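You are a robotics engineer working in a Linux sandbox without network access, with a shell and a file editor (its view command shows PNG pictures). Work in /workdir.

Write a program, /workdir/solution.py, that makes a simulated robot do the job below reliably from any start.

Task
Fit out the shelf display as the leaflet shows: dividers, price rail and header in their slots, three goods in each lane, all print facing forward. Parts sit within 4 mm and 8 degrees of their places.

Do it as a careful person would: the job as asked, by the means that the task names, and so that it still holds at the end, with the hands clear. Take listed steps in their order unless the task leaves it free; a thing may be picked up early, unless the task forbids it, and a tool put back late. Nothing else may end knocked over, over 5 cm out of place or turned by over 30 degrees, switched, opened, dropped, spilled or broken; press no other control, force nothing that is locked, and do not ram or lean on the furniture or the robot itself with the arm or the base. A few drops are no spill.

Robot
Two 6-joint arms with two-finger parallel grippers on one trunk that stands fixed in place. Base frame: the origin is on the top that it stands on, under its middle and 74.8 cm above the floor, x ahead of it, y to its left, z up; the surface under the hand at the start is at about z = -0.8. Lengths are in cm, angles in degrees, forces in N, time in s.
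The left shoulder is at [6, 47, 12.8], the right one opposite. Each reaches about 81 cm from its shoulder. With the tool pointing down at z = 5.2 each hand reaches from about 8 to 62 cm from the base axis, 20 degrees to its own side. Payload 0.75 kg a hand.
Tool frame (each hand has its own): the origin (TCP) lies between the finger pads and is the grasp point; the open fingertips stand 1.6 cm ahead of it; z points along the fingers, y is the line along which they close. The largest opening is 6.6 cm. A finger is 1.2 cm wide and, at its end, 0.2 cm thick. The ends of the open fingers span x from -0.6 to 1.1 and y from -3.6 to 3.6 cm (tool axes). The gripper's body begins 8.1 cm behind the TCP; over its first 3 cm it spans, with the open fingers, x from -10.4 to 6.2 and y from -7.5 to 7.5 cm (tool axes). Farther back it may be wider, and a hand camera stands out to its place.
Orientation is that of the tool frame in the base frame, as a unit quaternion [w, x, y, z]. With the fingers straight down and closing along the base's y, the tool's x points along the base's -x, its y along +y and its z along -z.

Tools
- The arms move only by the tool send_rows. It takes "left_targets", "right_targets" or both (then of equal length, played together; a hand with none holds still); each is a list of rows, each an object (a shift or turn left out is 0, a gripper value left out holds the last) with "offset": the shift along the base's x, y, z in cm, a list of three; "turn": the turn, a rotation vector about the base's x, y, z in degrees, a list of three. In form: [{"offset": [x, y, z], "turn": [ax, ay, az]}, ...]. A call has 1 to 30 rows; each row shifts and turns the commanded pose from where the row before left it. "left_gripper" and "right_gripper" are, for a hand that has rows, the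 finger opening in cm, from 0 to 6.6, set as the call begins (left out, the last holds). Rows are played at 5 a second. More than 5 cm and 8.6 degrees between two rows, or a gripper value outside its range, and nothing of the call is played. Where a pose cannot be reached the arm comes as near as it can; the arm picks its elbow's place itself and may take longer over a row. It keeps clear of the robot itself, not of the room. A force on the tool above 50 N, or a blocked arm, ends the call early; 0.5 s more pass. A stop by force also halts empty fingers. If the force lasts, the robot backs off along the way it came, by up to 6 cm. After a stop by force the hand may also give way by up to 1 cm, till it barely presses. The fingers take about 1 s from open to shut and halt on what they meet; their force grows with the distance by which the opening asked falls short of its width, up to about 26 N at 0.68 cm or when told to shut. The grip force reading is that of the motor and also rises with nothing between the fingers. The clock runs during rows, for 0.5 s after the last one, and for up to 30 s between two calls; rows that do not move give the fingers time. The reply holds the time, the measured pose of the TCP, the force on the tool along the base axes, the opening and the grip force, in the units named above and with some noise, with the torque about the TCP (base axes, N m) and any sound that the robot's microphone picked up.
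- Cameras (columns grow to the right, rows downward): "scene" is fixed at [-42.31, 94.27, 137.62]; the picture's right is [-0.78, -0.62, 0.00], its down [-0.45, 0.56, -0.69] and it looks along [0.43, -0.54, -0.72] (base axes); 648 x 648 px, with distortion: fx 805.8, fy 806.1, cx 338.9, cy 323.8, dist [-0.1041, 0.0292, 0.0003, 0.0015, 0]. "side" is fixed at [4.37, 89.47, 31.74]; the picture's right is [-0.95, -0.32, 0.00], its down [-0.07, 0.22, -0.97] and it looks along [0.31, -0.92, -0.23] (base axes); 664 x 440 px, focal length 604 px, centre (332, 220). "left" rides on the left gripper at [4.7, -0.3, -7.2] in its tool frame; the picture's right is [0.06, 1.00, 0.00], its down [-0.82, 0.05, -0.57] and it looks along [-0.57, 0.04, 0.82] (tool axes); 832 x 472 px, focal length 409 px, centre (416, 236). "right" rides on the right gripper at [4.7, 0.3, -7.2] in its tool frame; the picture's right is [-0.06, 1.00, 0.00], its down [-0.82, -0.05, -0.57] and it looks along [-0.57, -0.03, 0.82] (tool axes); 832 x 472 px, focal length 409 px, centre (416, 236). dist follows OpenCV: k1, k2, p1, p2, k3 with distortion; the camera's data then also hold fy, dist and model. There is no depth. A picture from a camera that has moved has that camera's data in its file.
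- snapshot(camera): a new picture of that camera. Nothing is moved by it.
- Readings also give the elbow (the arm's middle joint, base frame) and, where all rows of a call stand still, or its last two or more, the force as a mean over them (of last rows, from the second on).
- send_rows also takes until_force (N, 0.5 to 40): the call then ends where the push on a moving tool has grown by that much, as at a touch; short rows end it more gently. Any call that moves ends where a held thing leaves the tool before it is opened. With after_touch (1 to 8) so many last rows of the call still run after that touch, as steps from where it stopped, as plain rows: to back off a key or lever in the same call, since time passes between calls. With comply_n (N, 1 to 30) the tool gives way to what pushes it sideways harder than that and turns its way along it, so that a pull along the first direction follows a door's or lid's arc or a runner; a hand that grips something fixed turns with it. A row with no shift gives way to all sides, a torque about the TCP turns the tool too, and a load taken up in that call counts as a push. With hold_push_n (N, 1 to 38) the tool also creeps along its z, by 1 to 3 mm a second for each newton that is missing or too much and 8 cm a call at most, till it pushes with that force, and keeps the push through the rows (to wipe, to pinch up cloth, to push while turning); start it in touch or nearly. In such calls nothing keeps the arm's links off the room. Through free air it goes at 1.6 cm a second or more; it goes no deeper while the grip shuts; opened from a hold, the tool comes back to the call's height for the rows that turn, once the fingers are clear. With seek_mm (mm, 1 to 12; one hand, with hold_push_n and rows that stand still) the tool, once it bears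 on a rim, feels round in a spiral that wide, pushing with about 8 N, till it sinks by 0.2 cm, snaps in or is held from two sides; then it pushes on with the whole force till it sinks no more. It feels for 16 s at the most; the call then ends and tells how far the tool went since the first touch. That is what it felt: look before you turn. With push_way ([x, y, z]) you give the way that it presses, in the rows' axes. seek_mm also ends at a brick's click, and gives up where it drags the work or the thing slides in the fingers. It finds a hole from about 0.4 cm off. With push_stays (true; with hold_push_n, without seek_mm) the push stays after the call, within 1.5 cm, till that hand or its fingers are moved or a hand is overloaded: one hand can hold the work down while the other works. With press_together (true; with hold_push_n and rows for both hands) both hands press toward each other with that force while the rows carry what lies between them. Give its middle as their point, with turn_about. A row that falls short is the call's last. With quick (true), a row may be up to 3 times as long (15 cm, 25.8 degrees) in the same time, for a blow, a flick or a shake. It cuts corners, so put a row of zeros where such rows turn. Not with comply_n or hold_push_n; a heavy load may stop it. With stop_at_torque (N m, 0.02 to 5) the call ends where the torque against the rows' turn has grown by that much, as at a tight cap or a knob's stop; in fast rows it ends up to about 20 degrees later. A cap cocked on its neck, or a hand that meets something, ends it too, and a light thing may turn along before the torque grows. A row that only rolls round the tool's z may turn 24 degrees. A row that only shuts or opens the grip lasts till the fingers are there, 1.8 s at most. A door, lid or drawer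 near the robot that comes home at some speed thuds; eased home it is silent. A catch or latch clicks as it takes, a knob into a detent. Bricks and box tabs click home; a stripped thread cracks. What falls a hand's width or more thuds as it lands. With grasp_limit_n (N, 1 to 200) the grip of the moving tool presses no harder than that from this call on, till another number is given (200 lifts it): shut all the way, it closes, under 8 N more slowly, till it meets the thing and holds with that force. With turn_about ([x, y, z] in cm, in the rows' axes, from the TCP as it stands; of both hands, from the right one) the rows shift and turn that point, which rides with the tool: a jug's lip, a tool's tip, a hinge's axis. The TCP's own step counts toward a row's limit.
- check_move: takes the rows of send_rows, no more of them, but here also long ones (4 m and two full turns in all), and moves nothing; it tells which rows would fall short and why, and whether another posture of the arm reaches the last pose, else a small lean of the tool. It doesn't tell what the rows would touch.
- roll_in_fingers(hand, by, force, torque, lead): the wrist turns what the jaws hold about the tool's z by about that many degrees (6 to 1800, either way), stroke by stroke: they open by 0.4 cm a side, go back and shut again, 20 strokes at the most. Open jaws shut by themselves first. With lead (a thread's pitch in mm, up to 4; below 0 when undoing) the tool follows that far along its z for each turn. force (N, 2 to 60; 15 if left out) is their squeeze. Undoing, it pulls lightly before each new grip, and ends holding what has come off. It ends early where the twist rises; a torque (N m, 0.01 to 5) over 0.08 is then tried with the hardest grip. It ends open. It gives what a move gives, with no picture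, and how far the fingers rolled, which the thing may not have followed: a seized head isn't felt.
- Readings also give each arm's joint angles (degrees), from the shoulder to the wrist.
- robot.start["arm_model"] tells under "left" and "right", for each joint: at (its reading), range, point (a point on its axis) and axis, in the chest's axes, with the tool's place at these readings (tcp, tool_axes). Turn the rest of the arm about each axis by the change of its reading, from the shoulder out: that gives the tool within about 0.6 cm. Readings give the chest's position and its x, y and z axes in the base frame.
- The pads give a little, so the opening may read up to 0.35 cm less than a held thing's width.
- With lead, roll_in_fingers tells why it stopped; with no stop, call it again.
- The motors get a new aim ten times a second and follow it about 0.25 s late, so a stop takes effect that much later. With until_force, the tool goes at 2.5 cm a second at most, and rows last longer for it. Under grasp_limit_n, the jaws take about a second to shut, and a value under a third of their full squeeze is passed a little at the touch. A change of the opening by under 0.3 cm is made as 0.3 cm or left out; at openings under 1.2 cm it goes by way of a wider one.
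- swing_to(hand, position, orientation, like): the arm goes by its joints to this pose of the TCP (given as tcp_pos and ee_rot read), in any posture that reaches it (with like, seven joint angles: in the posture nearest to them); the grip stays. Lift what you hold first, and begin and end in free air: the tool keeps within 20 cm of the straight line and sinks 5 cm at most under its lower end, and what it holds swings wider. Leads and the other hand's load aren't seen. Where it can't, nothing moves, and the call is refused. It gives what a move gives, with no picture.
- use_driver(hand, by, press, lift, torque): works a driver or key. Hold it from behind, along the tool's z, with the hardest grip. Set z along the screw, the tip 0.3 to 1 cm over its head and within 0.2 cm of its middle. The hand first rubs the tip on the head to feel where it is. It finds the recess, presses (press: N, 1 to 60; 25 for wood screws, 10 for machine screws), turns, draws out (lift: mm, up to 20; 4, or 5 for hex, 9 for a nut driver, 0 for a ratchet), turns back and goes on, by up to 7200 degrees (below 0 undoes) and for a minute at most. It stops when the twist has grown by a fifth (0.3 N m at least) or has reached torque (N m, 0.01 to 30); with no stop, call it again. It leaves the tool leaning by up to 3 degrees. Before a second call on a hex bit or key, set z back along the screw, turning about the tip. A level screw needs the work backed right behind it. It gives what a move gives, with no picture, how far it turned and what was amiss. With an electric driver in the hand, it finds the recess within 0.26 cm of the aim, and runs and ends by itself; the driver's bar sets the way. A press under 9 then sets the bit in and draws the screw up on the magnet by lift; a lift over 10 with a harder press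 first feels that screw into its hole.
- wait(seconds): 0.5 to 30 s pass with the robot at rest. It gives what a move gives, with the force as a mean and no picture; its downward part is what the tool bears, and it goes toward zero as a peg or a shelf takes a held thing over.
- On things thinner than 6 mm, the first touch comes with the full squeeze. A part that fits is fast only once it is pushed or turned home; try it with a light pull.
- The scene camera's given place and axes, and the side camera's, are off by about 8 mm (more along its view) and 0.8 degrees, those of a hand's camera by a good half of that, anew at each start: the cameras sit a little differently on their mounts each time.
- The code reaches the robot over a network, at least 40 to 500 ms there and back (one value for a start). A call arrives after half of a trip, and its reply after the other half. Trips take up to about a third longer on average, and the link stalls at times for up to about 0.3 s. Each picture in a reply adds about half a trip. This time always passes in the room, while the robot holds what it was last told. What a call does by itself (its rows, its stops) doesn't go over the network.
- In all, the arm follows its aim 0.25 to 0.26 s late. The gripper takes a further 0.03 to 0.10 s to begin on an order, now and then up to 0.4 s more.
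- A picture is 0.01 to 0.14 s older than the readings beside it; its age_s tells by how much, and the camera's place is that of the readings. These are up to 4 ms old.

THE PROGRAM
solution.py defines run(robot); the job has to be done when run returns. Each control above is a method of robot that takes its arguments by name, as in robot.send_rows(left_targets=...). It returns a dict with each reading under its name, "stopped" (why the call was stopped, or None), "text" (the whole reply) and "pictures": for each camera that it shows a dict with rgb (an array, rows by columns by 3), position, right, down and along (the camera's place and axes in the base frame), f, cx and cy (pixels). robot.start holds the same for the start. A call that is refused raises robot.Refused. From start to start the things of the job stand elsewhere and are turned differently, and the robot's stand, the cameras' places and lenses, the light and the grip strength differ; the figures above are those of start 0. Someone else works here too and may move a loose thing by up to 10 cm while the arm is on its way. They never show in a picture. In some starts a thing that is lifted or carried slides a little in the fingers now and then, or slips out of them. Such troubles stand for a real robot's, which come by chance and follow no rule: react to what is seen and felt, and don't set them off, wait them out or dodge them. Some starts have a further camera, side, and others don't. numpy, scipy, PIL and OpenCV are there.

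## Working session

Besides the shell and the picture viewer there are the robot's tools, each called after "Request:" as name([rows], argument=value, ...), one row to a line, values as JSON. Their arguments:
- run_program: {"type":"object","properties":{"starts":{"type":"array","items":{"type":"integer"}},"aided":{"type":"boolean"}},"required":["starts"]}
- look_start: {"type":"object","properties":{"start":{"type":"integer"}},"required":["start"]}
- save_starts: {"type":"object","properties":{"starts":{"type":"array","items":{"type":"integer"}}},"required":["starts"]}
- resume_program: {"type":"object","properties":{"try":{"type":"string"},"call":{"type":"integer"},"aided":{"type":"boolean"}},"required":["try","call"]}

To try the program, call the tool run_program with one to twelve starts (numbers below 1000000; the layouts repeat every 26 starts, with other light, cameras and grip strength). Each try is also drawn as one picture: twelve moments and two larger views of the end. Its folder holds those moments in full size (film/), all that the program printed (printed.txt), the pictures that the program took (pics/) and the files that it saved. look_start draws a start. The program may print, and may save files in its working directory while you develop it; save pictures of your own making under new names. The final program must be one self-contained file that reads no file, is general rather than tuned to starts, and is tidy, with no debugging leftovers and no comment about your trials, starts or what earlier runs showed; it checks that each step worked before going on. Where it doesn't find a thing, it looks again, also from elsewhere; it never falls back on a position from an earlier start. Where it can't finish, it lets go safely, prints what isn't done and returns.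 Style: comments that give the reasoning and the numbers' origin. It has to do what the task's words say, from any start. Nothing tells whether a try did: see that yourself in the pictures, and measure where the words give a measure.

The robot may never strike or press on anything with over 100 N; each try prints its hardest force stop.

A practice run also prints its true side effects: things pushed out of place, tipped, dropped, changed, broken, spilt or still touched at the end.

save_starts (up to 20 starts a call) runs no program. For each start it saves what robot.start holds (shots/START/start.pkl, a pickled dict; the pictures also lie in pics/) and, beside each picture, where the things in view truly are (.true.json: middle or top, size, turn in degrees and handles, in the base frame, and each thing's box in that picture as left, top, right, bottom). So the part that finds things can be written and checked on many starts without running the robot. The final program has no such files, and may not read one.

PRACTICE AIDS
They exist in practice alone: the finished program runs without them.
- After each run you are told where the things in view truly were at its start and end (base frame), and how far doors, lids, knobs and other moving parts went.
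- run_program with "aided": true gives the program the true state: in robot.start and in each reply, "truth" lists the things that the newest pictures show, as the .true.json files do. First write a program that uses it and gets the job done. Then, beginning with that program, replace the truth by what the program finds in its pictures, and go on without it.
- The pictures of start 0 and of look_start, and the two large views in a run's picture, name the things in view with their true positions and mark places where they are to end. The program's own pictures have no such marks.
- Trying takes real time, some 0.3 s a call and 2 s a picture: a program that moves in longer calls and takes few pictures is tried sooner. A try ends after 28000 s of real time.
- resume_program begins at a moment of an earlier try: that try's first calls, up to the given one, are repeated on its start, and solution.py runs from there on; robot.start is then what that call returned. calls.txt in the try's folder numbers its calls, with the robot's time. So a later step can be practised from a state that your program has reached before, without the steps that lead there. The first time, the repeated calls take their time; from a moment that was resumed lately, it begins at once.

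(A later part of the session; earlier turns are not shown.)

Request:
run_program(starts=[9,3,17], aided=true)

```text
start 9: the program ran to its end; ended at 379 s after 140 calls; force stops 0; side effects: sd divider is still touched; picture: runs/018_start9/film.png
truly, at the start (base frame, cm): shelf divider middle [26.4, 34.6, 3.5], turned 3.0 degrees; shelf divider middle [26.6, 30.5, 3.5], turned 3.0 degrees; shelf divider middle [26.8, 26.5, 3.5], turned 3.0 degrees; shelf divider middle [27.0, 22.4, 3.5], turned 3.0 degrees; price rail middle [39.2, 29.2, 2.4], turned -87.0 degrees; header board middle [44.1, 29.5, 10.6], turned -87.0 degrees; dish soap bottle middle [28.3, -43.7, 7.1], turned -178.0 degrees; dish soap bottle middle [47.3, -31.7, 7.1], turned -159.0 degrees; dish soap bottle middle [17.7, -6.7, 7.1], turned 32.0 degrees; scouring powder can middle [21.2, -35.9, 6.0], turned -148.0 degrees; scouring powder can middle [39.6, -36.4, 6.0], turned -163.0 degrees; scouring powder can middle [44.7, -47.8, 6.0], turned -103.0 degrees; soap pad box middle [26.6, -23.8, 4.9], turned 74.0 degrees; soap pad box middle [34.5, -18.1, 4.9], turned 130.0 degrees; soap pad box middle [44.4, -22.4, 4.9], turned -145.0 degrees; leaflet middle [60.5, -3.8, 12.9], turned -88.0 degrees
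truly, at the end (base frame, cm): shelf divider middle [26.4, 34.6, 3.5], turned 3.0 degrees; shelf divider middle [34.4, -10.2, 3.5], turned 3.0 degrees; shelf divider middle [26.8, 26.5, 3.5], turned 3.0 degrees; shelf divider middle [33.9, -3.8, 5.3], turned 3.0 degrees; price rail middle [39.2, 29.2, 2.4], turned -87.0 degrees; header board middle [44.1, 29.5, 10.6], turned -87.0 degrees; dish soap bottle middle [28.3, -43.7, 7.1], turned -178.0 degrees; dish soap bottle middle [47.3, -31.7, 7.1], turned -159.0 degrees; dish soap bottle middle [17.7, -6.7, 7.1], turned 32.0 degrees; scouring powder can middle [21.2, -35.9, 6.0], turned -148.0 degrees; scouring powder can middle [39.6, -36.4, 6.0], turned -163.0 degrees; scouring powder can middle [44.7, -47.8, 6.0], turned -103.0 degrees; soap pad box middle [26.6, -23.8, 4.9], turned 74.0 degrees; soap pad box middle [34.5, -18.1, 4.9], turned 130.0 degrees; soap pad box middle [44.4, -22.4, 4.9], turned -145.0 degrees; leaflet middle [60.5, -3.8, 12.9], turned -88.0 degrees
/workdir/dev/devtools.py", line 72, in g
    try: r=f(*a,**k); out=show(r)+(' '+show(a[0].pose) if name=='Thing.locate' else ''); return r
           ~^^^^^^^^
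  File "/workdir/dev/sol.py", line 1703, in put
    arm.settle(pose @ inverse(arm.hold), origin(arm.hold), within)
    ~~~~~~~~~~^^^^^^^^^^^^^^^^^^^^^^^^^^^^^^^^^^^^^^^^^^^^^^^^^^^^
  File "/workdir/dev/sol.py", line 459, in settle
    raise Setback(f"something holds the {self.side} hand up")
sol.Setback: something holds the left hand up

start 3: the program ran to its end; ended at 436 s after 186 calls; force stops 0; side effects: sd divider is still touched; picture: runs/018_start3/film.png
truly, at the start (base frame, cm): shelf divider middle [25.9, 37.6, 3.5], turned 5.0 degrees; shelf divider middle [26.2, 33.5, 3.5], turned 5.0 degrees; shelf divider middle [26.6, 29.4, 3.5], turned 5.0 degrees; shelf divider middle [26.9, 25.2, 3.5], turned 5.0 degrees; price rail middle [38.9, 32.5, 2.3], turned -85.0 degrees; header board middle [43.8, 32.9, 10.8], turned -85.0 degrees; dish soap bottle middle [30.1, -39.7, 7.2], turned 22.0 degrees; dish soap bottle middle [18.6, -32.7, 7.2], turned 168.0 degrees; dish soap bottle middle [25.1, -23.5, 7.2], turned -139.0 degrees; scouring powder can middle [12.8, -2.8, 6.0], turned 63.0 degrees; scouring powder can middle [35.0, -18.1, 6.0], turned 138.0 degrees; scouring powder can middle [44.6, -17.6, 6.0], turned 58.0 degrees; soap pad box middle [43.4, -39.8, 5.0], turned -13.0 degrees; soap pad box middle [20.1, -14.4, 5.0], turned 56.0 degrees; soap pad box middle [52.7, -33.8, 5.0], turned -7.0 degrees; leaflet middle [59.5, 2.1, 12.9], turned -85.0 degrees
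truly, at the end (base frame, cm): shelf divider middle [33.5, 13.0, 4.6], turned 4.0 degrees; shelf divider middle [35.2, -7.2, 3.5], turned 5.0 degrees; shelf divider middle [34.1, 6.4, 3.5], turned 5.0 degrees; shelf divider middle [34.6, -0.4, 3.5], turned 5.0 degrees; price rail middle [38.9, 32.5, 2.3], turned -85.0 degrees; header board middle [43.8, 32.9, 10.8], turned -85.0 degrees; dish soap bottle middle [30.1, -39.7, 7.2], turned 22.0 degrees; dish soap bottle middle [18.6, -32.7, 7.2], turned 168.0 degrees; dish soap bottle middle [25.1, -23.5, 7.2], turned -139.0 degrees; scouring powder can middle [12.8, -2.8, 6.0], turned 63.0 degrees; scouring powder can middle [35.0, -18.1, 6.0], turned 138.0 degrees; scouring powder can middle [44.6, -17.6, 6.0], turned 58.0 degrees; soap pad box middle [43.4, -39.8, 5.0], turned -13.0 degrees; soap pad box middle [20.1, -14.4, 5.0], turned 56.0 degrees; soap pad box middle [52.7, -33.8, 5.0], turned -7.0 degrees; leaflet middle [59.5, 2.1, 12.9], turned -85.0 degrees
line 1794, in advance
    self.worker.insert(arm, goal) if kind in PANELS else self.worker.set_down(arm, goal, 2.0)
    ~~~~~~~~~~~~~~~~~~^^^^^^^^^^^
  File "/workdir/dev/devtools.py", line 72, in g
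    try: r=f(*a,**k); out=show(r)+(' '+show(a[0].pose) if name=='Thing.locate' else ''); return r
           ~^^^^^^^^
  File "/workdir/dev/sol.py", line 1728, in insert
    raise Setback(f"the tabs of the {thing.kind.name} missed their slots")
sol.Setback: the tabs of the divider missed their slots

start 17: the program ran to its end; ended at 205 s after 67 calls; force stops 0; side effects: sd divider is still touched; picture: runs/018_start17/film.png
truly, at the start (base frame, cm): shelf divider middle [34.6, 23.2, 3.2], turned -13.0 degrees; shelf divider middle [33.7, 19.5, 3.2], turned -13.0 degrees; shelf divider middle [32.9, 15.7, 3.2], turned -13.0 degrees; shelf divider middle [32.0, 12.0, 3.2], turned -13.0 degrees; price rail middle [45.7, 14.7, 2.2], turned -103.0 degrees; header board middle [50.2, 13.7, 10.0], turned -103.0 degrees; dish soap bottle middle [17.5, -14.2, 6.7], turned 96.0 degrees; dish soap bottle middle [27.1, -32.8, 6.7], turned -134.0 degrees; dish soap bottle middle [-2.1, -18.2, 6.7], turned -157.0 degrees; scouring powder can middle [17.9, -22.4, 5.6], turned 163.0 degrees; scouring powder can middle [12.3, -58.7, 5.6], turned 131.0 degrees; scouring powder can middle [-4.6, -28.3, 5.6], turned 60.0 degrees; soap pad box middle [20.3, 0.2, 4.6], turned 67.0 degrees; soap pad box middle [47.0, -41.2, 4.6], turned -75.0 degrees; soap pad box middle [38.5, -58.3, 4.6], turned 85.0 degrees; leaflet middle [57.5, -16.2, 13.0], turned -103.0 degrees
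truly, at the end (base frame, cm): shelf divider middle [34.6, 23.2, 3.2], turned -13.0 degrees; shelf divider middle [33.7, 19.5, 3.2], turned -13.0 degrees; shelf divider middle [33.0, 15.6, 6.1], turned -13.0 degrees; shelf divider middle [32.0, 12.0, 3.2], turned -13.0 degrees; price rail middle [45.7, 14.7, 2.2], turned -103.0 degrees; header board middle [50.2, 13.7, 10.0], turned -103.0 degrees; dish soap bottle middle [17.5, -14.2, 6.7], turned 96.0 degrees; dish soap bottle middle [27.1, -32.8, 6.7], turned -134.0 degrees; dish soap bottle middle [-2.1, -18.2, 6.7], turned -157.0 degrees; scouring powder can middle [17.9, -22.4, 5.6], turned 163.0 degrees; scouring powder can middle [12.3, -58.7, 5.6], turned 131.0 degrees; scouring powder can middle [-4.6, -28.3, 5.6], turned 60.0 degrees; soap pad box middle [20.3, 0.2, 4.6], turned 67.0 degrees; soap pad box middle [47.0, -41.2, 4.6], turned -75.0 degrees; soap pad box middle [38.5, -58.3, 4.6], turned 85.0 degrees; leaflet middle [57.5, -16.2, 13.0], turned -103.0 degrees
~~~~~~~~~~~~~~~~^^^^^^^^^^^^^
  File "/workdir/dev/devtools.py", line 72, in g
    try: r=f(*a,**k); out=show(r)+(' '+show(a[0].pose) if name=='Thing.locate' else ''); return r
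           ~^^^^^^^^
  File "/workdir/dev/sol.py", line 1660, in hand_over
    self.mover.go(giver, giver.joints_for(tool))
    ~~~~~~~~~~~~~^^^^^^^^^^^^^^^^^^^^^^^^^^^^^^^
  File "/workdir/dev/sol.py", line 1239, in go
    raise Setback(f"the {arm.side} arm finds no free way")
sol.Setback: the left arm finds no free way
```

```bash
cd /workdir/dev && wc -l src/*.py && cat src/a_geom.py src/b_solid.py
```

```text
  137 src/a_geom.py
   80 src/b_solid.py
  247 src/c_arm.py
  163 src/d_view.py
  182 src/e_calib.py
  280 src/f_things.py
   67 src/g_scene.py
  144 src/h_move.py
  167 src/i_find.py
  114 src/j_plan.py
  162 src/k_work.py
   55 src/l_job.py
 1798 total
import copy
import heapq
import itertools
from collections import namedtuple
from contextlib import suppress
from functools import cached_property

import cv2
import numpy as np
from scipy import ndimage
from scipy.optimize import least_squares
from scipy.spatial.transform import Rotation

# ---------------------------------------------------------------------------
# Poses are 4 x 4 matrices in cm, angles are in degrees. The helpers also take
# stacks of them, so that thousands of candidates can be weighed at once.
# ---------------------------------------------------------------------------

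X, Y, Z = 0, 1, 2
norm = np.linalg.norm


def shift(x=0.0, y=0.0, z=0.0):
    offset = np.stack(np.broadcast_arrays(x, y, z), -1)
    pose = np.tile(np.eye(4), offset.shape[:-1] + (1, 1))
    pose[..., :3, 3] = offset
    return pose


def turn(axis, degrees):
    angle = np.radians(degrees)
    pose = np.tile(np.eye(4), np.shape(angle) + (1, 1))
    i, j = (axis + 1) % 3, (axis + 2) % 3
    pose[..., i, i] = pose[..., j, j] = np.cos(angle)
    pose[..., j, i] = np.sin(angle)
    pose[..., i, j] = -np.sin(angle)
    return pose


def motion(six):
    """The pose for a shift followed by a rotation vector."""
    pose = np.eye(4)
    pose[:3, :3] = cv2.Rodrigues(np.radians(np.asarray(six[3:], float)))[0]
    pose[:3, 3] = six[:3]
    return pose


def difference(first, second):
    """The shift and rotation vector that take `first` to `second`, in the axes of `first`."""
    step = inverse(first) @ second
    return np.concatenate([origin(step), Rotation.from_matrix(step[..., :3, :3]).as_rotvec(degrees=True)], -1)


def inverse(pose):
    return np.linalg.inv(pose)


def place(pose, points):
    """Points given in the frame of `pose`, in the outer frame."""
    return np.asarray(points) @ np.swapaxes(pose[..., :3, :3], -1, -2) + pose[..., None, :3, 3]


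def origin(pose):
    return pose[..., :3, 3]


def heading(pose):
    return np.degrees(np.arctan2(pose[..., 1, 0] - pose[..., 0, 1], pose[..., 0, 0] + pose[..., 1, 1]))


def lean(pose):
    return np.degrees(np.arccos(np.clip(pose[..., 2, 2], -1, 1)))


def rotation_between(first, second):
    change = second[..., :3, :3] @ np.swapaxes(first[..., :3, :3], -1, -2)
    return Rotation.from_matrix(change).as_rotvec(degrees=True)


def wrap(degrees, period=360.0):
    return (degrees + period / 2) % period - period / 2


def unit(vectors):
    return vectors / np.maximum(norm(vectors, axis=-1, keepdims=True), 1e-9)


def grid(*axes):
    """Every combination of the given values, one flat array an axis."""
    return [a.ravel() for a in np.meshgrid(*axes, indexing="ij")]


def blend(first, second, shares):
    """Poses at these shares of the straight way from `first` to `second`."""
    share = np.asarray(shares)[:, None]
    poses = shift(*(origin(first) + share * (origin(second) - origin(first))).T)
    turned = Rotation.from_rotvec(share * rotation_between(first, second), degrees=True)
    poses[:, :3, :3] = turned.as_matrix() @ first[:3, :3]
    return poses


def stride(first, second):
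    """The size of a step in cm, a turn counted as a row's limits weigh it (5 cm to 8.6 degrees)."""
    return np.maximum(norm(origin(second) - origin(first), axis=-1),
                      norm(rotation_between(first, second), axis=-1) * 5 / 8.6)


# Link lengths as they follow from the joint points in robot.start["arm_model"]. The upper
# arm is L-shaped: 30 cm up, then 5.96 cm forward to the elbow.
UPPER_ARM, ELBOW_STEP, FOREARM, HAND = 30.0, 5.955, 30.0, 19.97
UPPER_SPAN = np.hypot(UPPER_ARM, ELBOW_STEP)
JOINT_AXES = (Z, Y, Y, Z, Y, Z)


def link_poses(seats, joints):
    """Poses of the upper arm, the forearm and the tool, given each joint's seat on the link before it."""
    pose, links = np.eye(4), []
    for seat, axis, angle in zip(seats, JOINT_AXES, np.moveaxis(joints, -1, 0)):
        pose = pose @ seat @ turn(axis, angle)
        links.append(pose)
    return links[1], links[2], pose @ shift(z=HAND)


def drawn_joints(shoulder, tool):
    """The elbow-up joint angles for a tool pose of the arm as drawn; NaN where it is out of reach."""
    wrist = origin(tool) - HAND * tool[..., :3, 2] - shoulder
    span = norm(wrist, axis=-1)
    waist = np.degrees(np.arctan2(wrist[..., 1], wrist[..., 0]))
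    slope = np.degrees(np.arccos(wrist[..., 2] / span))
    with np.errstate(invalid="ignore"):
        above = np.degrees(np.arccos((UPPER_SPAN**2 + span**2 - FOREARM**2) / (2 * UPPER_SPAN * span)))
        below = np.degrees(np.arccos((FOREARM**2 + span**2 - UPPER_SPAN**2) / (2 * FOREARM * span)))
    upper = slope - above - np.degrees(np.arctan2(ELBOW_STEP, UPPER_ARM))
    rest = turn(Y, -slope - below) @ turn(Z, -waist) @ tool
    roll = np.degrees(np.arctan2(rest[..., 1, 2], rest[..., 0, 2]))
    spin = np.degrees(np.arctan2(rest[..., 2, 1], -rest[..., 2, 0]))
    return np.stack([waist, upper, slope + below - upper, roll, lean(rest), spin], -1)


# ---------------------------------------------------------------------------
# Room for moving and seeing: whatever stands still is a set of rounded blocks,
# whatever moves is a set of balls.
# ---------------------------------------------------------------------------

FAR = 3.0  # clearances beyond this are not told apart


class Solid:
    """A block with the given half sizes whose upright edges are rounded by `radius`."""

    def __init__(self, pose, half, radius=0.0):
        self.pose, self.centre, self.axes = pose, origin(pose), pose[:3, :3]
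        self.half, self.radius = np.asarray(half, float), radius
        self.extent = np.abs(self.axes) @ self.half

    @classmethod
    def spanning(cls, pose, xs, ys, zs, radius=0.0):
        low, high = np.array([xs, ys, zs], float).T
        return cls(pose @ shift(*(low + high) / 2), (high - low) / 2, radius)

    def moved(self, pose):
        return Solid(pose @ self.pose, self.half, self.radius)

    def grown(self, margin):
        return Solid(self.pose, self.half + margin, self.radius)

    def balls(self):
        """Overlapping balls, as rows of x, y, z and radius, that about fill the block."""
        thick = self.half.min()
        inner = self.half - thick
        counts = np.round(2 * inner / max(1.3 * thick, 2.0)).astype(int) + 1
        centres = np.stack(grid(*(np.linspace(-a, a, n) * (n > 1) for a, n in zip(inner, counts))), -1)
        return np.c_[place(self.pose, centres), np.full(len(centres), 1.15 * thick + 0.25)]

    def distance(self, points):
        over = np.abs((points - self.centre) @ self.axes) - self.half
        a, b, high = over[..., 0] + self.radius, over[..., 1] + self.radius, over[..., 2]
        flat = np.hypot(np.maximum(a, 0), np.maximum(b, 0)) + np.minimum(np.maximum(a, b), 0) - self.radius
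        return np.hypot(np.maximum(flat, 0), np.maximum(high, 0)) + np.minimum(np.maximum(flat, high), 0)

    def hides(self, eye, points):
        """Whether the lines of sight from `eye` to `points` pass through the block."""
        start = (eye - self.centre) @ self.axes
        way = (points - eye) @ self.axes + 1e-9
        first, second = (-self.half - start) / way, (self.half - start) / way
        enter, leave = np.minimum(first, second).max(-1), np.maximum(first, second).min(-1)
        enter, leave = np.maximum(enter, 0), np.minimum(leave, 1)
        hidden = enter < leave
        if self.radius:
            middle = eye + (points - eye) * ((enter + leave) / 2)[..., None]
            hidden &= self.distance(middle) < 0.1
        return hidden


def room_among(solids, centres, radii):
    """The least gap between the solids and each of the sets of balls in `centres`."""
    points = centres.reshape(-1, 3)
    radius = np.broadcast_to(radii, centres.shape[:-1]).ravel()
    columns, reach = points.T.copy(), radius + FAR
    gaps = np.full(len(points), FAR)
    for solid in solids:
        near = np.flatnonzero(np.abs(columns[Y] - solid.centre[Y]) < solid.extent[Y] + reach)
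        for axis in (Z, X):
            near = near[np.abs(columns[axis, near] - solid.centre[axis]) < solid.extent[axis] + reach[near]]
        if len(near):
            gaps[near] = np.minimum(gaps[near], solid.distance(points[near]) - radius[near])
    return gaps.reshape(centres.shape[:-1]).min(-1)


def in_sight(solids, eye, points):
    free = np.ones(np.broadcast_shapes(eye.shape, points.shape)[:-1], bool)
    ends = np.vstack([eye.reshape(-1, 3), points])
    low, high = ends.min(0), ends.max(0)
    for solid in solids:
        if (solid.centre + solid.extent > low).all() and (solid.centre - solid.extent < high).all():
            free &= ~solid.hides(eye, points)
    return free
```

```bash
cd /workdir/dev && cat src/c_arm.py src/d_view.py
```

```text
# ---------------------------------------------------------------------------
# The arms: their shape, their limits, and how to get soft joints with friction
# to where they are wanted.
# ---------------------------------------------------------------------------

WIDEST = 6.6
PAD = np.array([0.35, 0, 0.7])  # the middle of the pads in tool axes, between the TCP and the fingertips
# Inside the joints' ranges, and away from the stretched elbow and the straight wrist.
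JOINT_LOW = np.array([-172, -100, 26, -172, 12, -172])
JOINT_HIGH = np.array([172, 66, 172, 172, 123, 172])

# Blocks around the arm, measured in pictures from the other hand: link, x, y and z range.
ARM_BLOCKS = [(0, (-3, 3), (-4.5, 4.5), (8, 30)),              # upper arm
              (0, (-3, 9), (-5, 5), (27, 33)),                 # elbow
              (1, (-3, 3), (-3, 3), (2, 32)),                  # forearm
              (2, (-3.2, 3.2), (-3.2, 3.2), (-22, -13)),       # wrist
              (2, (-11.7, 1.7), (-2.4, 2.4), (-13.7, -9.3)),   # motor and bracket
              (2, (-2.8, 2.6), (-7.5, 7.5), (-10, -7.5)),      # the fingers' runner
              (2, (2.5, 7), (-1.5, 1.5), (-9.8, -6.8))]        # camera
# Cross sections of a finger: z, its x range, and its y range counted from the pad.
FINGER_SECTIONS = np.array([(1.58, -0.15, 1.1, 0.0, 0.2), (-3.7, -2.2, 2.6, 0.3, 2.6), (-7.0, -2.3, 2.7, 0.3, 2.7)])


def finger_points():
    """Points along the long edges of the finger on the +y side."""
    sections = np.vstack([np.linspace(*FINGER_SECTIONS[:2], 8), np.linspace(*FINGER_SECTIONS[1:], 3)[1:]])
    return np.array([(x, y, z) for z, back, front, inner, outer in sections
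                     for x, y in ((back, inner), (back, outer), ((back + front) / 2, outer), (front, outer), (front, inner))])


LINK_SOLIDS = [[Solid.spanning(np.eye(4), *ranges) for on, *ranges in ARM_BLOCKS if on == link] for link in range(3)]
LINK_BALLS = [np.vstack([solid.balls() for solid in solids]) for solids in LINK_SOLIDS]
SHOULDER = Solid.spanning(np.eye(4), (-3.5, 3.5), (-5.5, 5.5), (-4, 30), 2.0)
FINGER_POINTS = finger_points()


def hand_balls(tool, gap, load=None):
    """Centres and radii of the balls around the hand, and around a load whose balls are given in tool axes."""
    body = LINK_BALLS[2] if load is None else np.vstack([LINK_BALLS[2], load])
    finger = FINGER_POINTS + np.multiply.outer(gap, [[0, 0.5, 0]])
    centres = np.concatenate([place(tool, part) for part in (body[:, :3], finger, finger * [1, -1, 1])], -2)
    return centres, np.pad(body[:, 3], (0, 2 * len(FINGER_POINTS)))


def hand_solids(tool, gap):
    solids = [solid.moved(tool) for solid in LINK_SOLIDS[2]]
    sections = np.vstack([np.linspace(*FINGER_SECTIONS[:2], 4), FINGER_SECTIONS[2]])
    for side, (thin, (z, back, front, _, outer)) in itertools.product((1, -1), zip(sections, sections[1:])):
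        solids.append(Solid.spanning(tool, (back, front), sorted((side * gap / 2, side * (gap / 2 + outer))), (z, thin[0])))
    return solids


def joint_room(joints):
    """How many degrees the joints keep from their limits; below zero where they can't be had."""
    # With the hand rolled far round, its bracket meets the forearm before the wrist's own limit.
    bracket = JOINT_HIGH[4] - 0.6 * (np.abs(joints[..., 5]) - 125) - joints[..., 4]
    room = np.minimum(np.minimum(joints - JOINT_LOW, JOINT_HIGH - joints).min(-1), bracket)
    return np.nan_to_num(room, nan=-90.0)


def eased(length, top_speed):
    """Shares of the way at which the rows end, with a gentle start and stop."""
    steps = np.arange(int(length / top_speed) + 3) + 1.0
    steps = np.minimum(np.minimum(steps, steps[::-1]), 3)
    return np.cumsum(steps) / steps.sum()


class Setback(Exception):
    """A step did not go as meant; the job looks again and goes on from what it finds."""


class Lag:
    """How far each joint's aim has to lead it: by its friction, plus a part that weight takes up.

    Both are tracked by a Kalman filter, from where the joints come to rest after each move.
    """

    def __init__(self):
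        # Friction as it shows in the joints' readings when a move is reversed.
        self.usual = np.array([0.3, 0.6, 0.45, 0.2, 0.2, 0.4])
        self.values = np.array([self.usual, [0, -0.9, -0.5, 0, 0, 0]]).T
        self.jitter = np.array([0.06, 0.08, 0.13, 0.2, 0.25, 0.25])
        self.doubt = np.array([np.diag([0.3 * friction, 0.5]) ** 2 for friction in self.values[:, 0]])

    def lead(self, push):
        return self.values[:, 0] * push + self.values[:, 1]

    def unsettle(self, degrees):
        self.doubt += np.diag([0.3 * degrees, degrees]) ** 2 * np.array([0.2, 1, 1, 0.3, 0.5, 0.2])[:, None, None]

    def learn(self, push, short_by):
        terms = np.c_[push, np.ones(6)] * (np.abs(push[:, None]) > 0.9)
        spread = np.einsum("jab,jb->ja", self.doubt, terms)
        gain = spread / ((terms * spread).sum(1) + self.jitter**2)[:, None]
        self.values += gain * np.clip(short_by, -1, 1)[:, None]
        self.values[:, 0] = np.clip(self.values[:, 0], 0.5 * self.usual, 3 * self.usual)
        self.doubt -= gain[:, :, None] * spread[:, None]


class Link:
    """The robot together with its newest readings, which hold for both arms."""

    def __init__(self, robot):
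        self.robot, self.reading = robot, robot.start

    def call(self, name, **arguments):
        try:
            self.reading = getattr(self.robot, name)(**arguments)
        except self.robot.Refused as refusal:
            raise Setback(f"the robot refused {name}: {refusal}") from refusal


class Arm:
    def __init__(self, link, side):
        self.link, self.side = link, side
        self.shoulder = np.array([6, 47 if side == "left" else -47, 12.8])
        start = link.robot.start
        self.lens = Lens(start["pictures"][side])
        self.aim = shift(*self.read("tcp_pos"))  # the robot's commanded pose, in its own terms
        self.aim[:3, :3] = Rotation.from_matrix(np.transpose(start["arm_model"][side]["tool_axes"])).as_matrix()
        self.given_mount = inverse(self.aim) @ picture_pose(start["pictures"][side])
        self.drawn = np.array([shift(*self.shoulder), shift(), shift(ELBOW_STEP, 0, UPPER_ARM), shift(z=FOREARM),
                               shift(), shift(), self.given_mount])
        self.assume(np.zeros((7, 6)))
        self.lag = Lag()
        self.load = self.hold = self.grip_used = None  # what it holds, that thing's pose in the tool's frame, and how

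    def read(self, name):
        return self.link.reading[f"{self.side}_{name}"]

    @property
    def read_tool(self):
        pose = shift(*self.read("tcp_pos"))
        pose[:3, :3] = Rotation.from_quat(np.roll(self.read("ee_rot"), -1)).as_matrix()
        return pose

    @property
    def joints(self):
        # The tool's pose is given to more digits than the joint angles are.
        return drawn_joints(self.shoulder, self.read_tool)

    @property
    def tool(self):
        return self.tool_at(self.joints)

    @property
    def gap(self):
        return self.read("finger_gap")

    def assume(self, flaws):
        """Take the seats of the six joints and the camera to be off by these shifts and turns."""
        self.flaws = flaws
        *self.seats, self.mount = self.drawn @ [motion(flaw) for flaw in flaws]

    def tool_at(self, joints):
        return link_poses(self.seats, joints)[2]

    def joints_for(self, tool, passes=2):
        """The joint readings at which the tool truly has this pose."""
        drawn = drawn_joints(self.shoulder, tool)
        joints = drawn - self.flaws[range(6), JOINT_AXES]
        for _ in range(passes):
            joints += wrap(drawn - drawn_joints(self.shoulder, self.tool_at(joints)))
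        return joints

    def rooms(self, joints, solids, gap, load=None):
        """The least gaps that upper arm, forearm and hand keep from the solids, the hand also from its shoulder."""
        *links, tool = link_poses(self.seats, joints)
        upper, fore = (room_among(solids, place(link, balls[:, :3]), balls[:, 3]) for link, balls in zip(links, LINK_BALLS))
        centres, radii = hand_balls(tool, gap, load)
        hand = np.minimum(room_among(solids, centres, radii), room_among([SHOULDER], place(inverse(links[0]), centres), radii))
        # The upper arm strays far less from its path than the hand does, so it is let off a centimetre.
        return np.stack([upper + 1, fore, hand], -1)

    def room(self, joints, solids, gap, load=None):
        return self.rooms(joints, solids, gap, load).min(-1)

    def solids(self, joints=None, gap=None):
        *links, tool = link_poses(self.seats, self.joints if joints is None else joints)
        return ([solid.moved(link) for link, solids in zip(links, LINK_SOLIDS) for solid in solids]
                + hand_solids(tool, self.gap if gap is None else gap))

    def reset_aim(self):
        """Rows count from the commanded pose, which no reading gives; an absolute move makes it known."""
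        self.aim = shift(z=0.5) @ self.read_tool
        orientation = np.roll(Rotation.from_matrix(self.aim[:3, :3]).as_quat(), 1)
        self.link.call("swing_to", hand=self.side, position=origin(self.aim).tolist(),
                       orientation=orientation.tolist(), like=self.read("joint angles"))

    def send(self, aims, gap=None, **options):
        """Play rows that take the robot's commanded pose through `aims`."""
        rows = [{"offset": (origin(after) - origin(before)).tolist(), "turn": rotation_between(before, after).tolist()}
                for before, after in zip([self.aim, *aims], aims)]
        if gap is not None:
            options[f"{self.side}_gripper"] = float(np.clip(gap, 0, WIDEST))
        for first in range(0, len(rows), 30):
            self.link.call("send_rows", **{f"{self.side}_targets": rows[first:first + 30]}, **options)
            self.aim = aims[:first + 30][-1]
            if self.load is not None:
                self.load.pose = self.tool @ self.hold
            # After a stop, or rows that fell short, the robot counts on from where the tool is.
            if self.link.reading["stopped"] or "as far as the arm can" in self.link.reading["text"]:
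                self.aim = self.read_tool
                raise Setback(f"the {self.side} arm stopped: {self.link.reading['stopped'] or 'out of reach'}")

    def play(self, path, free=True):
        """Take the joints through `path`, a row each; `free` says that nothing will be touched."""
        if joint_room(path).min() < min(joint_room(self.joints), 0) - 2:
            raise Setback(f"the {self.side} arm cannot reach that far")
        steps = np.diff(np.vstack([self.joints, path]), axis=0)
        # A joint with next to nothing to do is left in the middle of its friction band.
        push = np.clip(steps * len(path) / self.lag.jitter, -1, 1)
        aims = link_poses(self.drawn, path + self.lag.lead(push))[2]
        self.send([*aims, aims[-1], aims[-1]])  # two still rows let it come to rest before it is read
        self.lag.unsettle(0.02 + 0.01 * norm(steps.sum(0)[1:5]))
        if free:
            self.lag.learn(push[-1], path[-1] - self.joints)

    def sweep(self, joints, speed):
        """Go straight in joint space, `speed` cm a row at most."""
        start = self.joints
        tools = self.tool_at(np.linspace(start, joints, 9))
        length = 8 * stride(tools[:-1], tools[1:]).max()
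        self.play(start + eased(length, speed)[:, None] * (joints - start))

    def glide(self, tool, speed=1.0, free=True):
        """Take the tool along a straight line."""
        self.play(self.joints_for(blend(self.tool, tool, eased(stride(self.tool, tool), speed))), free)

    def settle(self, tool, point=(0, 0, 0), within=0.1):
        """Glide to `tool`, and mend what is left until `point`, which rides with it, is in place."""
        lag, misses = copy.deepcopy(self.lag), []
        while len(misses) < 6:
            misses.append(norm((place(self.tool, [point]) - place(tool, [point])) * [1, 1, 0.6]))
            if misses[-1] < within * (0.9 + 0.1 * len(misses)) and norm(rotation_between(self.tool, tool)) < 0.5 + 3 * within:
                return
            # In free air a mending move ends within 2 mm or so.
            if len(misses) > 3 and min(misses[-3:]) > 0.3:
                self.lag = lag
                raise Setback(f"something holds the {self.side} hand up")
            self.glide(tool)

    def grip(self, gap, **options):
        self.send([self.aim], gap, **options)
        self.lag.unsettle(0.2)  # a load may have come or gone


# ---------------------------------------------------------------------------
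# Pictures. All measuring is done with the two hand cameras.
# ---------------------------------------------------------------------------

# Corners of a finger's outline as its own camera sees it, in tool axes with y counted from
# the pad: outer knee, outer tip, the two ends of the pad's front edge, inner knee.
# They were triangulated from pictures at several openings.
FINGER_OUTLINE = np.array([[1.914, 2.497, -3.7], [0.851, 0.166, 1.6], [1.08, 0.0, 1.58],
                           [-0.131, -0.011, 1.561], [-2.007, 0.508, -3.7]])

# Tints as hue, its spread and the least saturation. They hold once the colour cast is taken
# out, for which the grey fingers serve; the table then stays under a saturation of 0.25.
BLUE, GREEN, ORANGE, YELLOW, RED = (208, 28, 0.36), (132, 36, 0.3), (22, 14, 0.42), (49, 11, 0.42), (0, 24, 0.36)
WHITE = ()


class Lens:
    """A hand camera's pinhole model, and the part of its picture that the fingers leave free."""

    def __init__(self, picture):
        self.focal = np.array([picture["f"], picture.get("fy", picture["f"])])
        # The given centre counts from a pixel's corner, array indices from its middle.
        self.centre = np.array([picture["cx"], picture["cy"]]) - 0.5
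        self.size = np.array(picture["rgb"].shape[1::-1])
        self.matrix = np.array([[self.focal[0], 0, self.centre[0]], [0, self.focal[1], self.centre[1]], [0, 0, 1]])
        self.balance = np.ones(3, np.float32)

    def project(self, camera, points):
        local = (points - origin(camera)[..., None, :]) @ camera[..., :3, :3]
        return local[..., :2] / np.maximum(local[..., 2:], 0.05) * self.focal + self.centre

    def rays(self, pixels):
        return unit(np.c_[(pixels - self.centre) / self.focal, np.ones(len(pixels))])

    def free_area(self, mount, gap):
        free = np.zeros(self.size[::-1], np.uint8)
        free[3:-3, 3:-3] = 1
        blade = np.vstack([FINGER_OUTLINE, [[-2.3, 0.5, -5], [-2, 2.7, -5]]])
        knee = np.array(list(itertools.product([-2.3, 2.6], [0.3, 2.7], [-4, -6])))
        for side, part in itertools.product((1, -1), (blade, knee)):
            corners = self.project(mount, (part + [0, gap / 2, 0]) * [1, side, 1])
            hull = cv2.convexHull(corners.round().astype(np.int32))
            cv2.fillConvexPoly(free, hull, 0)
            cv2.polylines(free, [hull], True, 0, 11)
        return free.astype(bool)

    def within(self, area, pixels):
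        column, row = np.moveaxis(np.clip(pixels + 0.5, 0, self.size - 1).astype(int), -1, 0)
        return area[row, column]


class View:
    """One picture of a hand camera; `in_front` are the solids of the other arm at that moment."""

    def __init__(self, arm, picture, gap, in_front):
        self.arm, self.lens, self.gap, self.in_front = arm, arm.lens, gap, in_front
        self.rgb = np.ascontiguousarray(picture["rgb"])
        if "dist" in picture:
            self.rgb = cv2.undistort(self.rgb, self.lens.matrix, np.asarray(picture["dist"], float))
        self.joints = drawn_joints(arm.shoulder, picture_pose(picture) @ inverse(arm.given_mount))
        self.reckon_pose()

    def reckon_pose(self):
        self.pose = self.arm.tool_at(self.joints) @ self.arm.mount

    @cached_property
    def area(self):
        return self.lens.free_area(self.arm.mount, self.gap)

    def project(self, points):
        return self.lens.project(self.pose, points)

    def sees(self, points, solids=()):
        seen = self.lens.within(self.area, self.project(points))
        seen[seen] = in_sight([*solids, *self.in_front], origin(self.pose), points[seen])
        return seen

    def colours(self, pixels):
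        flat = pixels.reshape(-1, 2)
        # cv2.remap wants a 2-D map with fewer than 2^15 columns.
        padded = np.resize(flat, (len(flat) // 1024 + 1, 1024, 2)).astype(np.float32)
        found = cv2.remap(self.rgb, padded, None, cv2.INTER_LINEAR, borderMode=cv2.BORDER_REPLICATE)
        return found.reshape(-1, 3)[:len(flat)].reshape(*pixels.shape[:-1], 3) * self.lens.balance

    def finger_colour(self):
        x, side, z = grid([0.2, 0.5, 0.8], [-1, 1], [0.8, 1.0, 1.2])
        return self.colours(self.lens.project(self.arm.mount, np.c_[x, side * self.gap / 2, z])).mean(0)

    def tinted(self, tint):
        """For each pixel of the picture at half size, how much it has the tint."""
        small = cv2.resize(self.rgb, None, fx=0.5, fy=0.5, interpolation=cv2.INTER_AREA)
        like = likeness(small * self.lens.balance, tint)
        if tint == WHITE:  # of a white panel only the lit top stands out, as a narrow bright line
            light = small.min(2)
            like *= np.clip((light / (cv2.morphologyEx(light, cv2.MORPH_OPEN, np.ones((8, 8))) + 1.0) - 1.08) / 0.17, 0, 1)
        return like

    def find_edges(self, camera, points, tangents, reach, strength):
        """Look across the projected edges, `reach` pixels each way, for where `strength` peaks.

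        Seen in the picture, an edge's inner side is on the right of its tangent. Gives which
        points found an edge, where it lies and its normal.
        """
        pixels = self.lens.project(camera, points)
        along = unit(self.lens.project(camera, points + 0.01 * tangents) - pixels)
        normals = np.stack([along[:, 1], -along[:, 0]], -1)
        steps = np.arange(-reach - 2.5, reach + 2.6, 0.5)
        lines = pixels[:, None] + steps[:, None] * normals[:, None]
        strips = lines + np.array([-1, 0, 1])[:, None, None, None] * along[:, None]
        merit = strength(self.colours(strips).mean(0))
        # Of two like edges the nearer one is the likelier.
        best = (merit * (1 - 0.4 * (steps / reach) ** 2))[:, 5:-5].argmax(1) + 5
        before, peak, after = (merit[np.arange(len(best)), best + k] for k in (-1, 0, 1))
        between = 0.5 * (before - after) / np.minimum(before + after - 2 * peak, -1e-9)
        found = (peak > 1) & (np.abs(between) < 1)
        return found, pixels + (steps[best] + 0.5 * between)[:, None] * normals, normals


def picture_pose(picture):
    pose = shift(*picture["position"])
    axes = np.array([picture["right"], picture["down"], picture["along"]]).T
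    pose[:3, :3] = Rotation.from_matrix(axes).as_matrix()
    return pose


class Edges:
    """Model points together with where their edges were found in one view."""

    def __init__(self, view, points, found, pixels, normals):
        self.view, self.sought = view, len(points)
        self.points, self.pixels, self.normals = points[found], pixels[found], normals[found]

    def misfit(self, camera):
        """Distances in pixels, with `camera` given in the frame of the model points."""
        return ((self.view.lens.project(camera, self.points) - self.pixels) * self.normals).sum(1)


def along_edge(start, end, count, inset=0.1):
    """Points along an edge, clear of its corners, each with the edge's direction."""
    start, end = np.asarray(start, float), np.asarray(end, float)
    share = np.linspace(inset, 1 - inset, count)[:, None]
    return np.hstack([start + share * (end - start), np.tile(unit(end - start), (count, 1))])


def slope(profiles):
    """The change a pixel along profiles that are sampled every half pixel."""
    return 2 * ndimage.gaussian_filter1d(profiles, 1.3, axis=1, order=1, mode="nearest")


def dark_inside(profiles):
    """Edge strength, in units of what grain alone can give, of a step from dark to light."""
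    return slope(profiles.mean(-1)) / 4


def likeness(rgb, tint):
    hue, saturation, value = np.moveaxis(cv2.cvtColor(rgb.astype(np.float32), cv2.COLOR_RGB2HSV), -1, 0)
    if tint == WHITE:
        return np.clip((0.36 - saturation) / 0.16, 0, 1)
    middle, spread, least = tint
    shares = (saturation - least) / 0.14 + 0.5, (spread - np.abs(wrap(hue - middle))) / 6 + 0.5, value / 15 - 1
    return np.clip(shares, 0, 1).prod(0)
```

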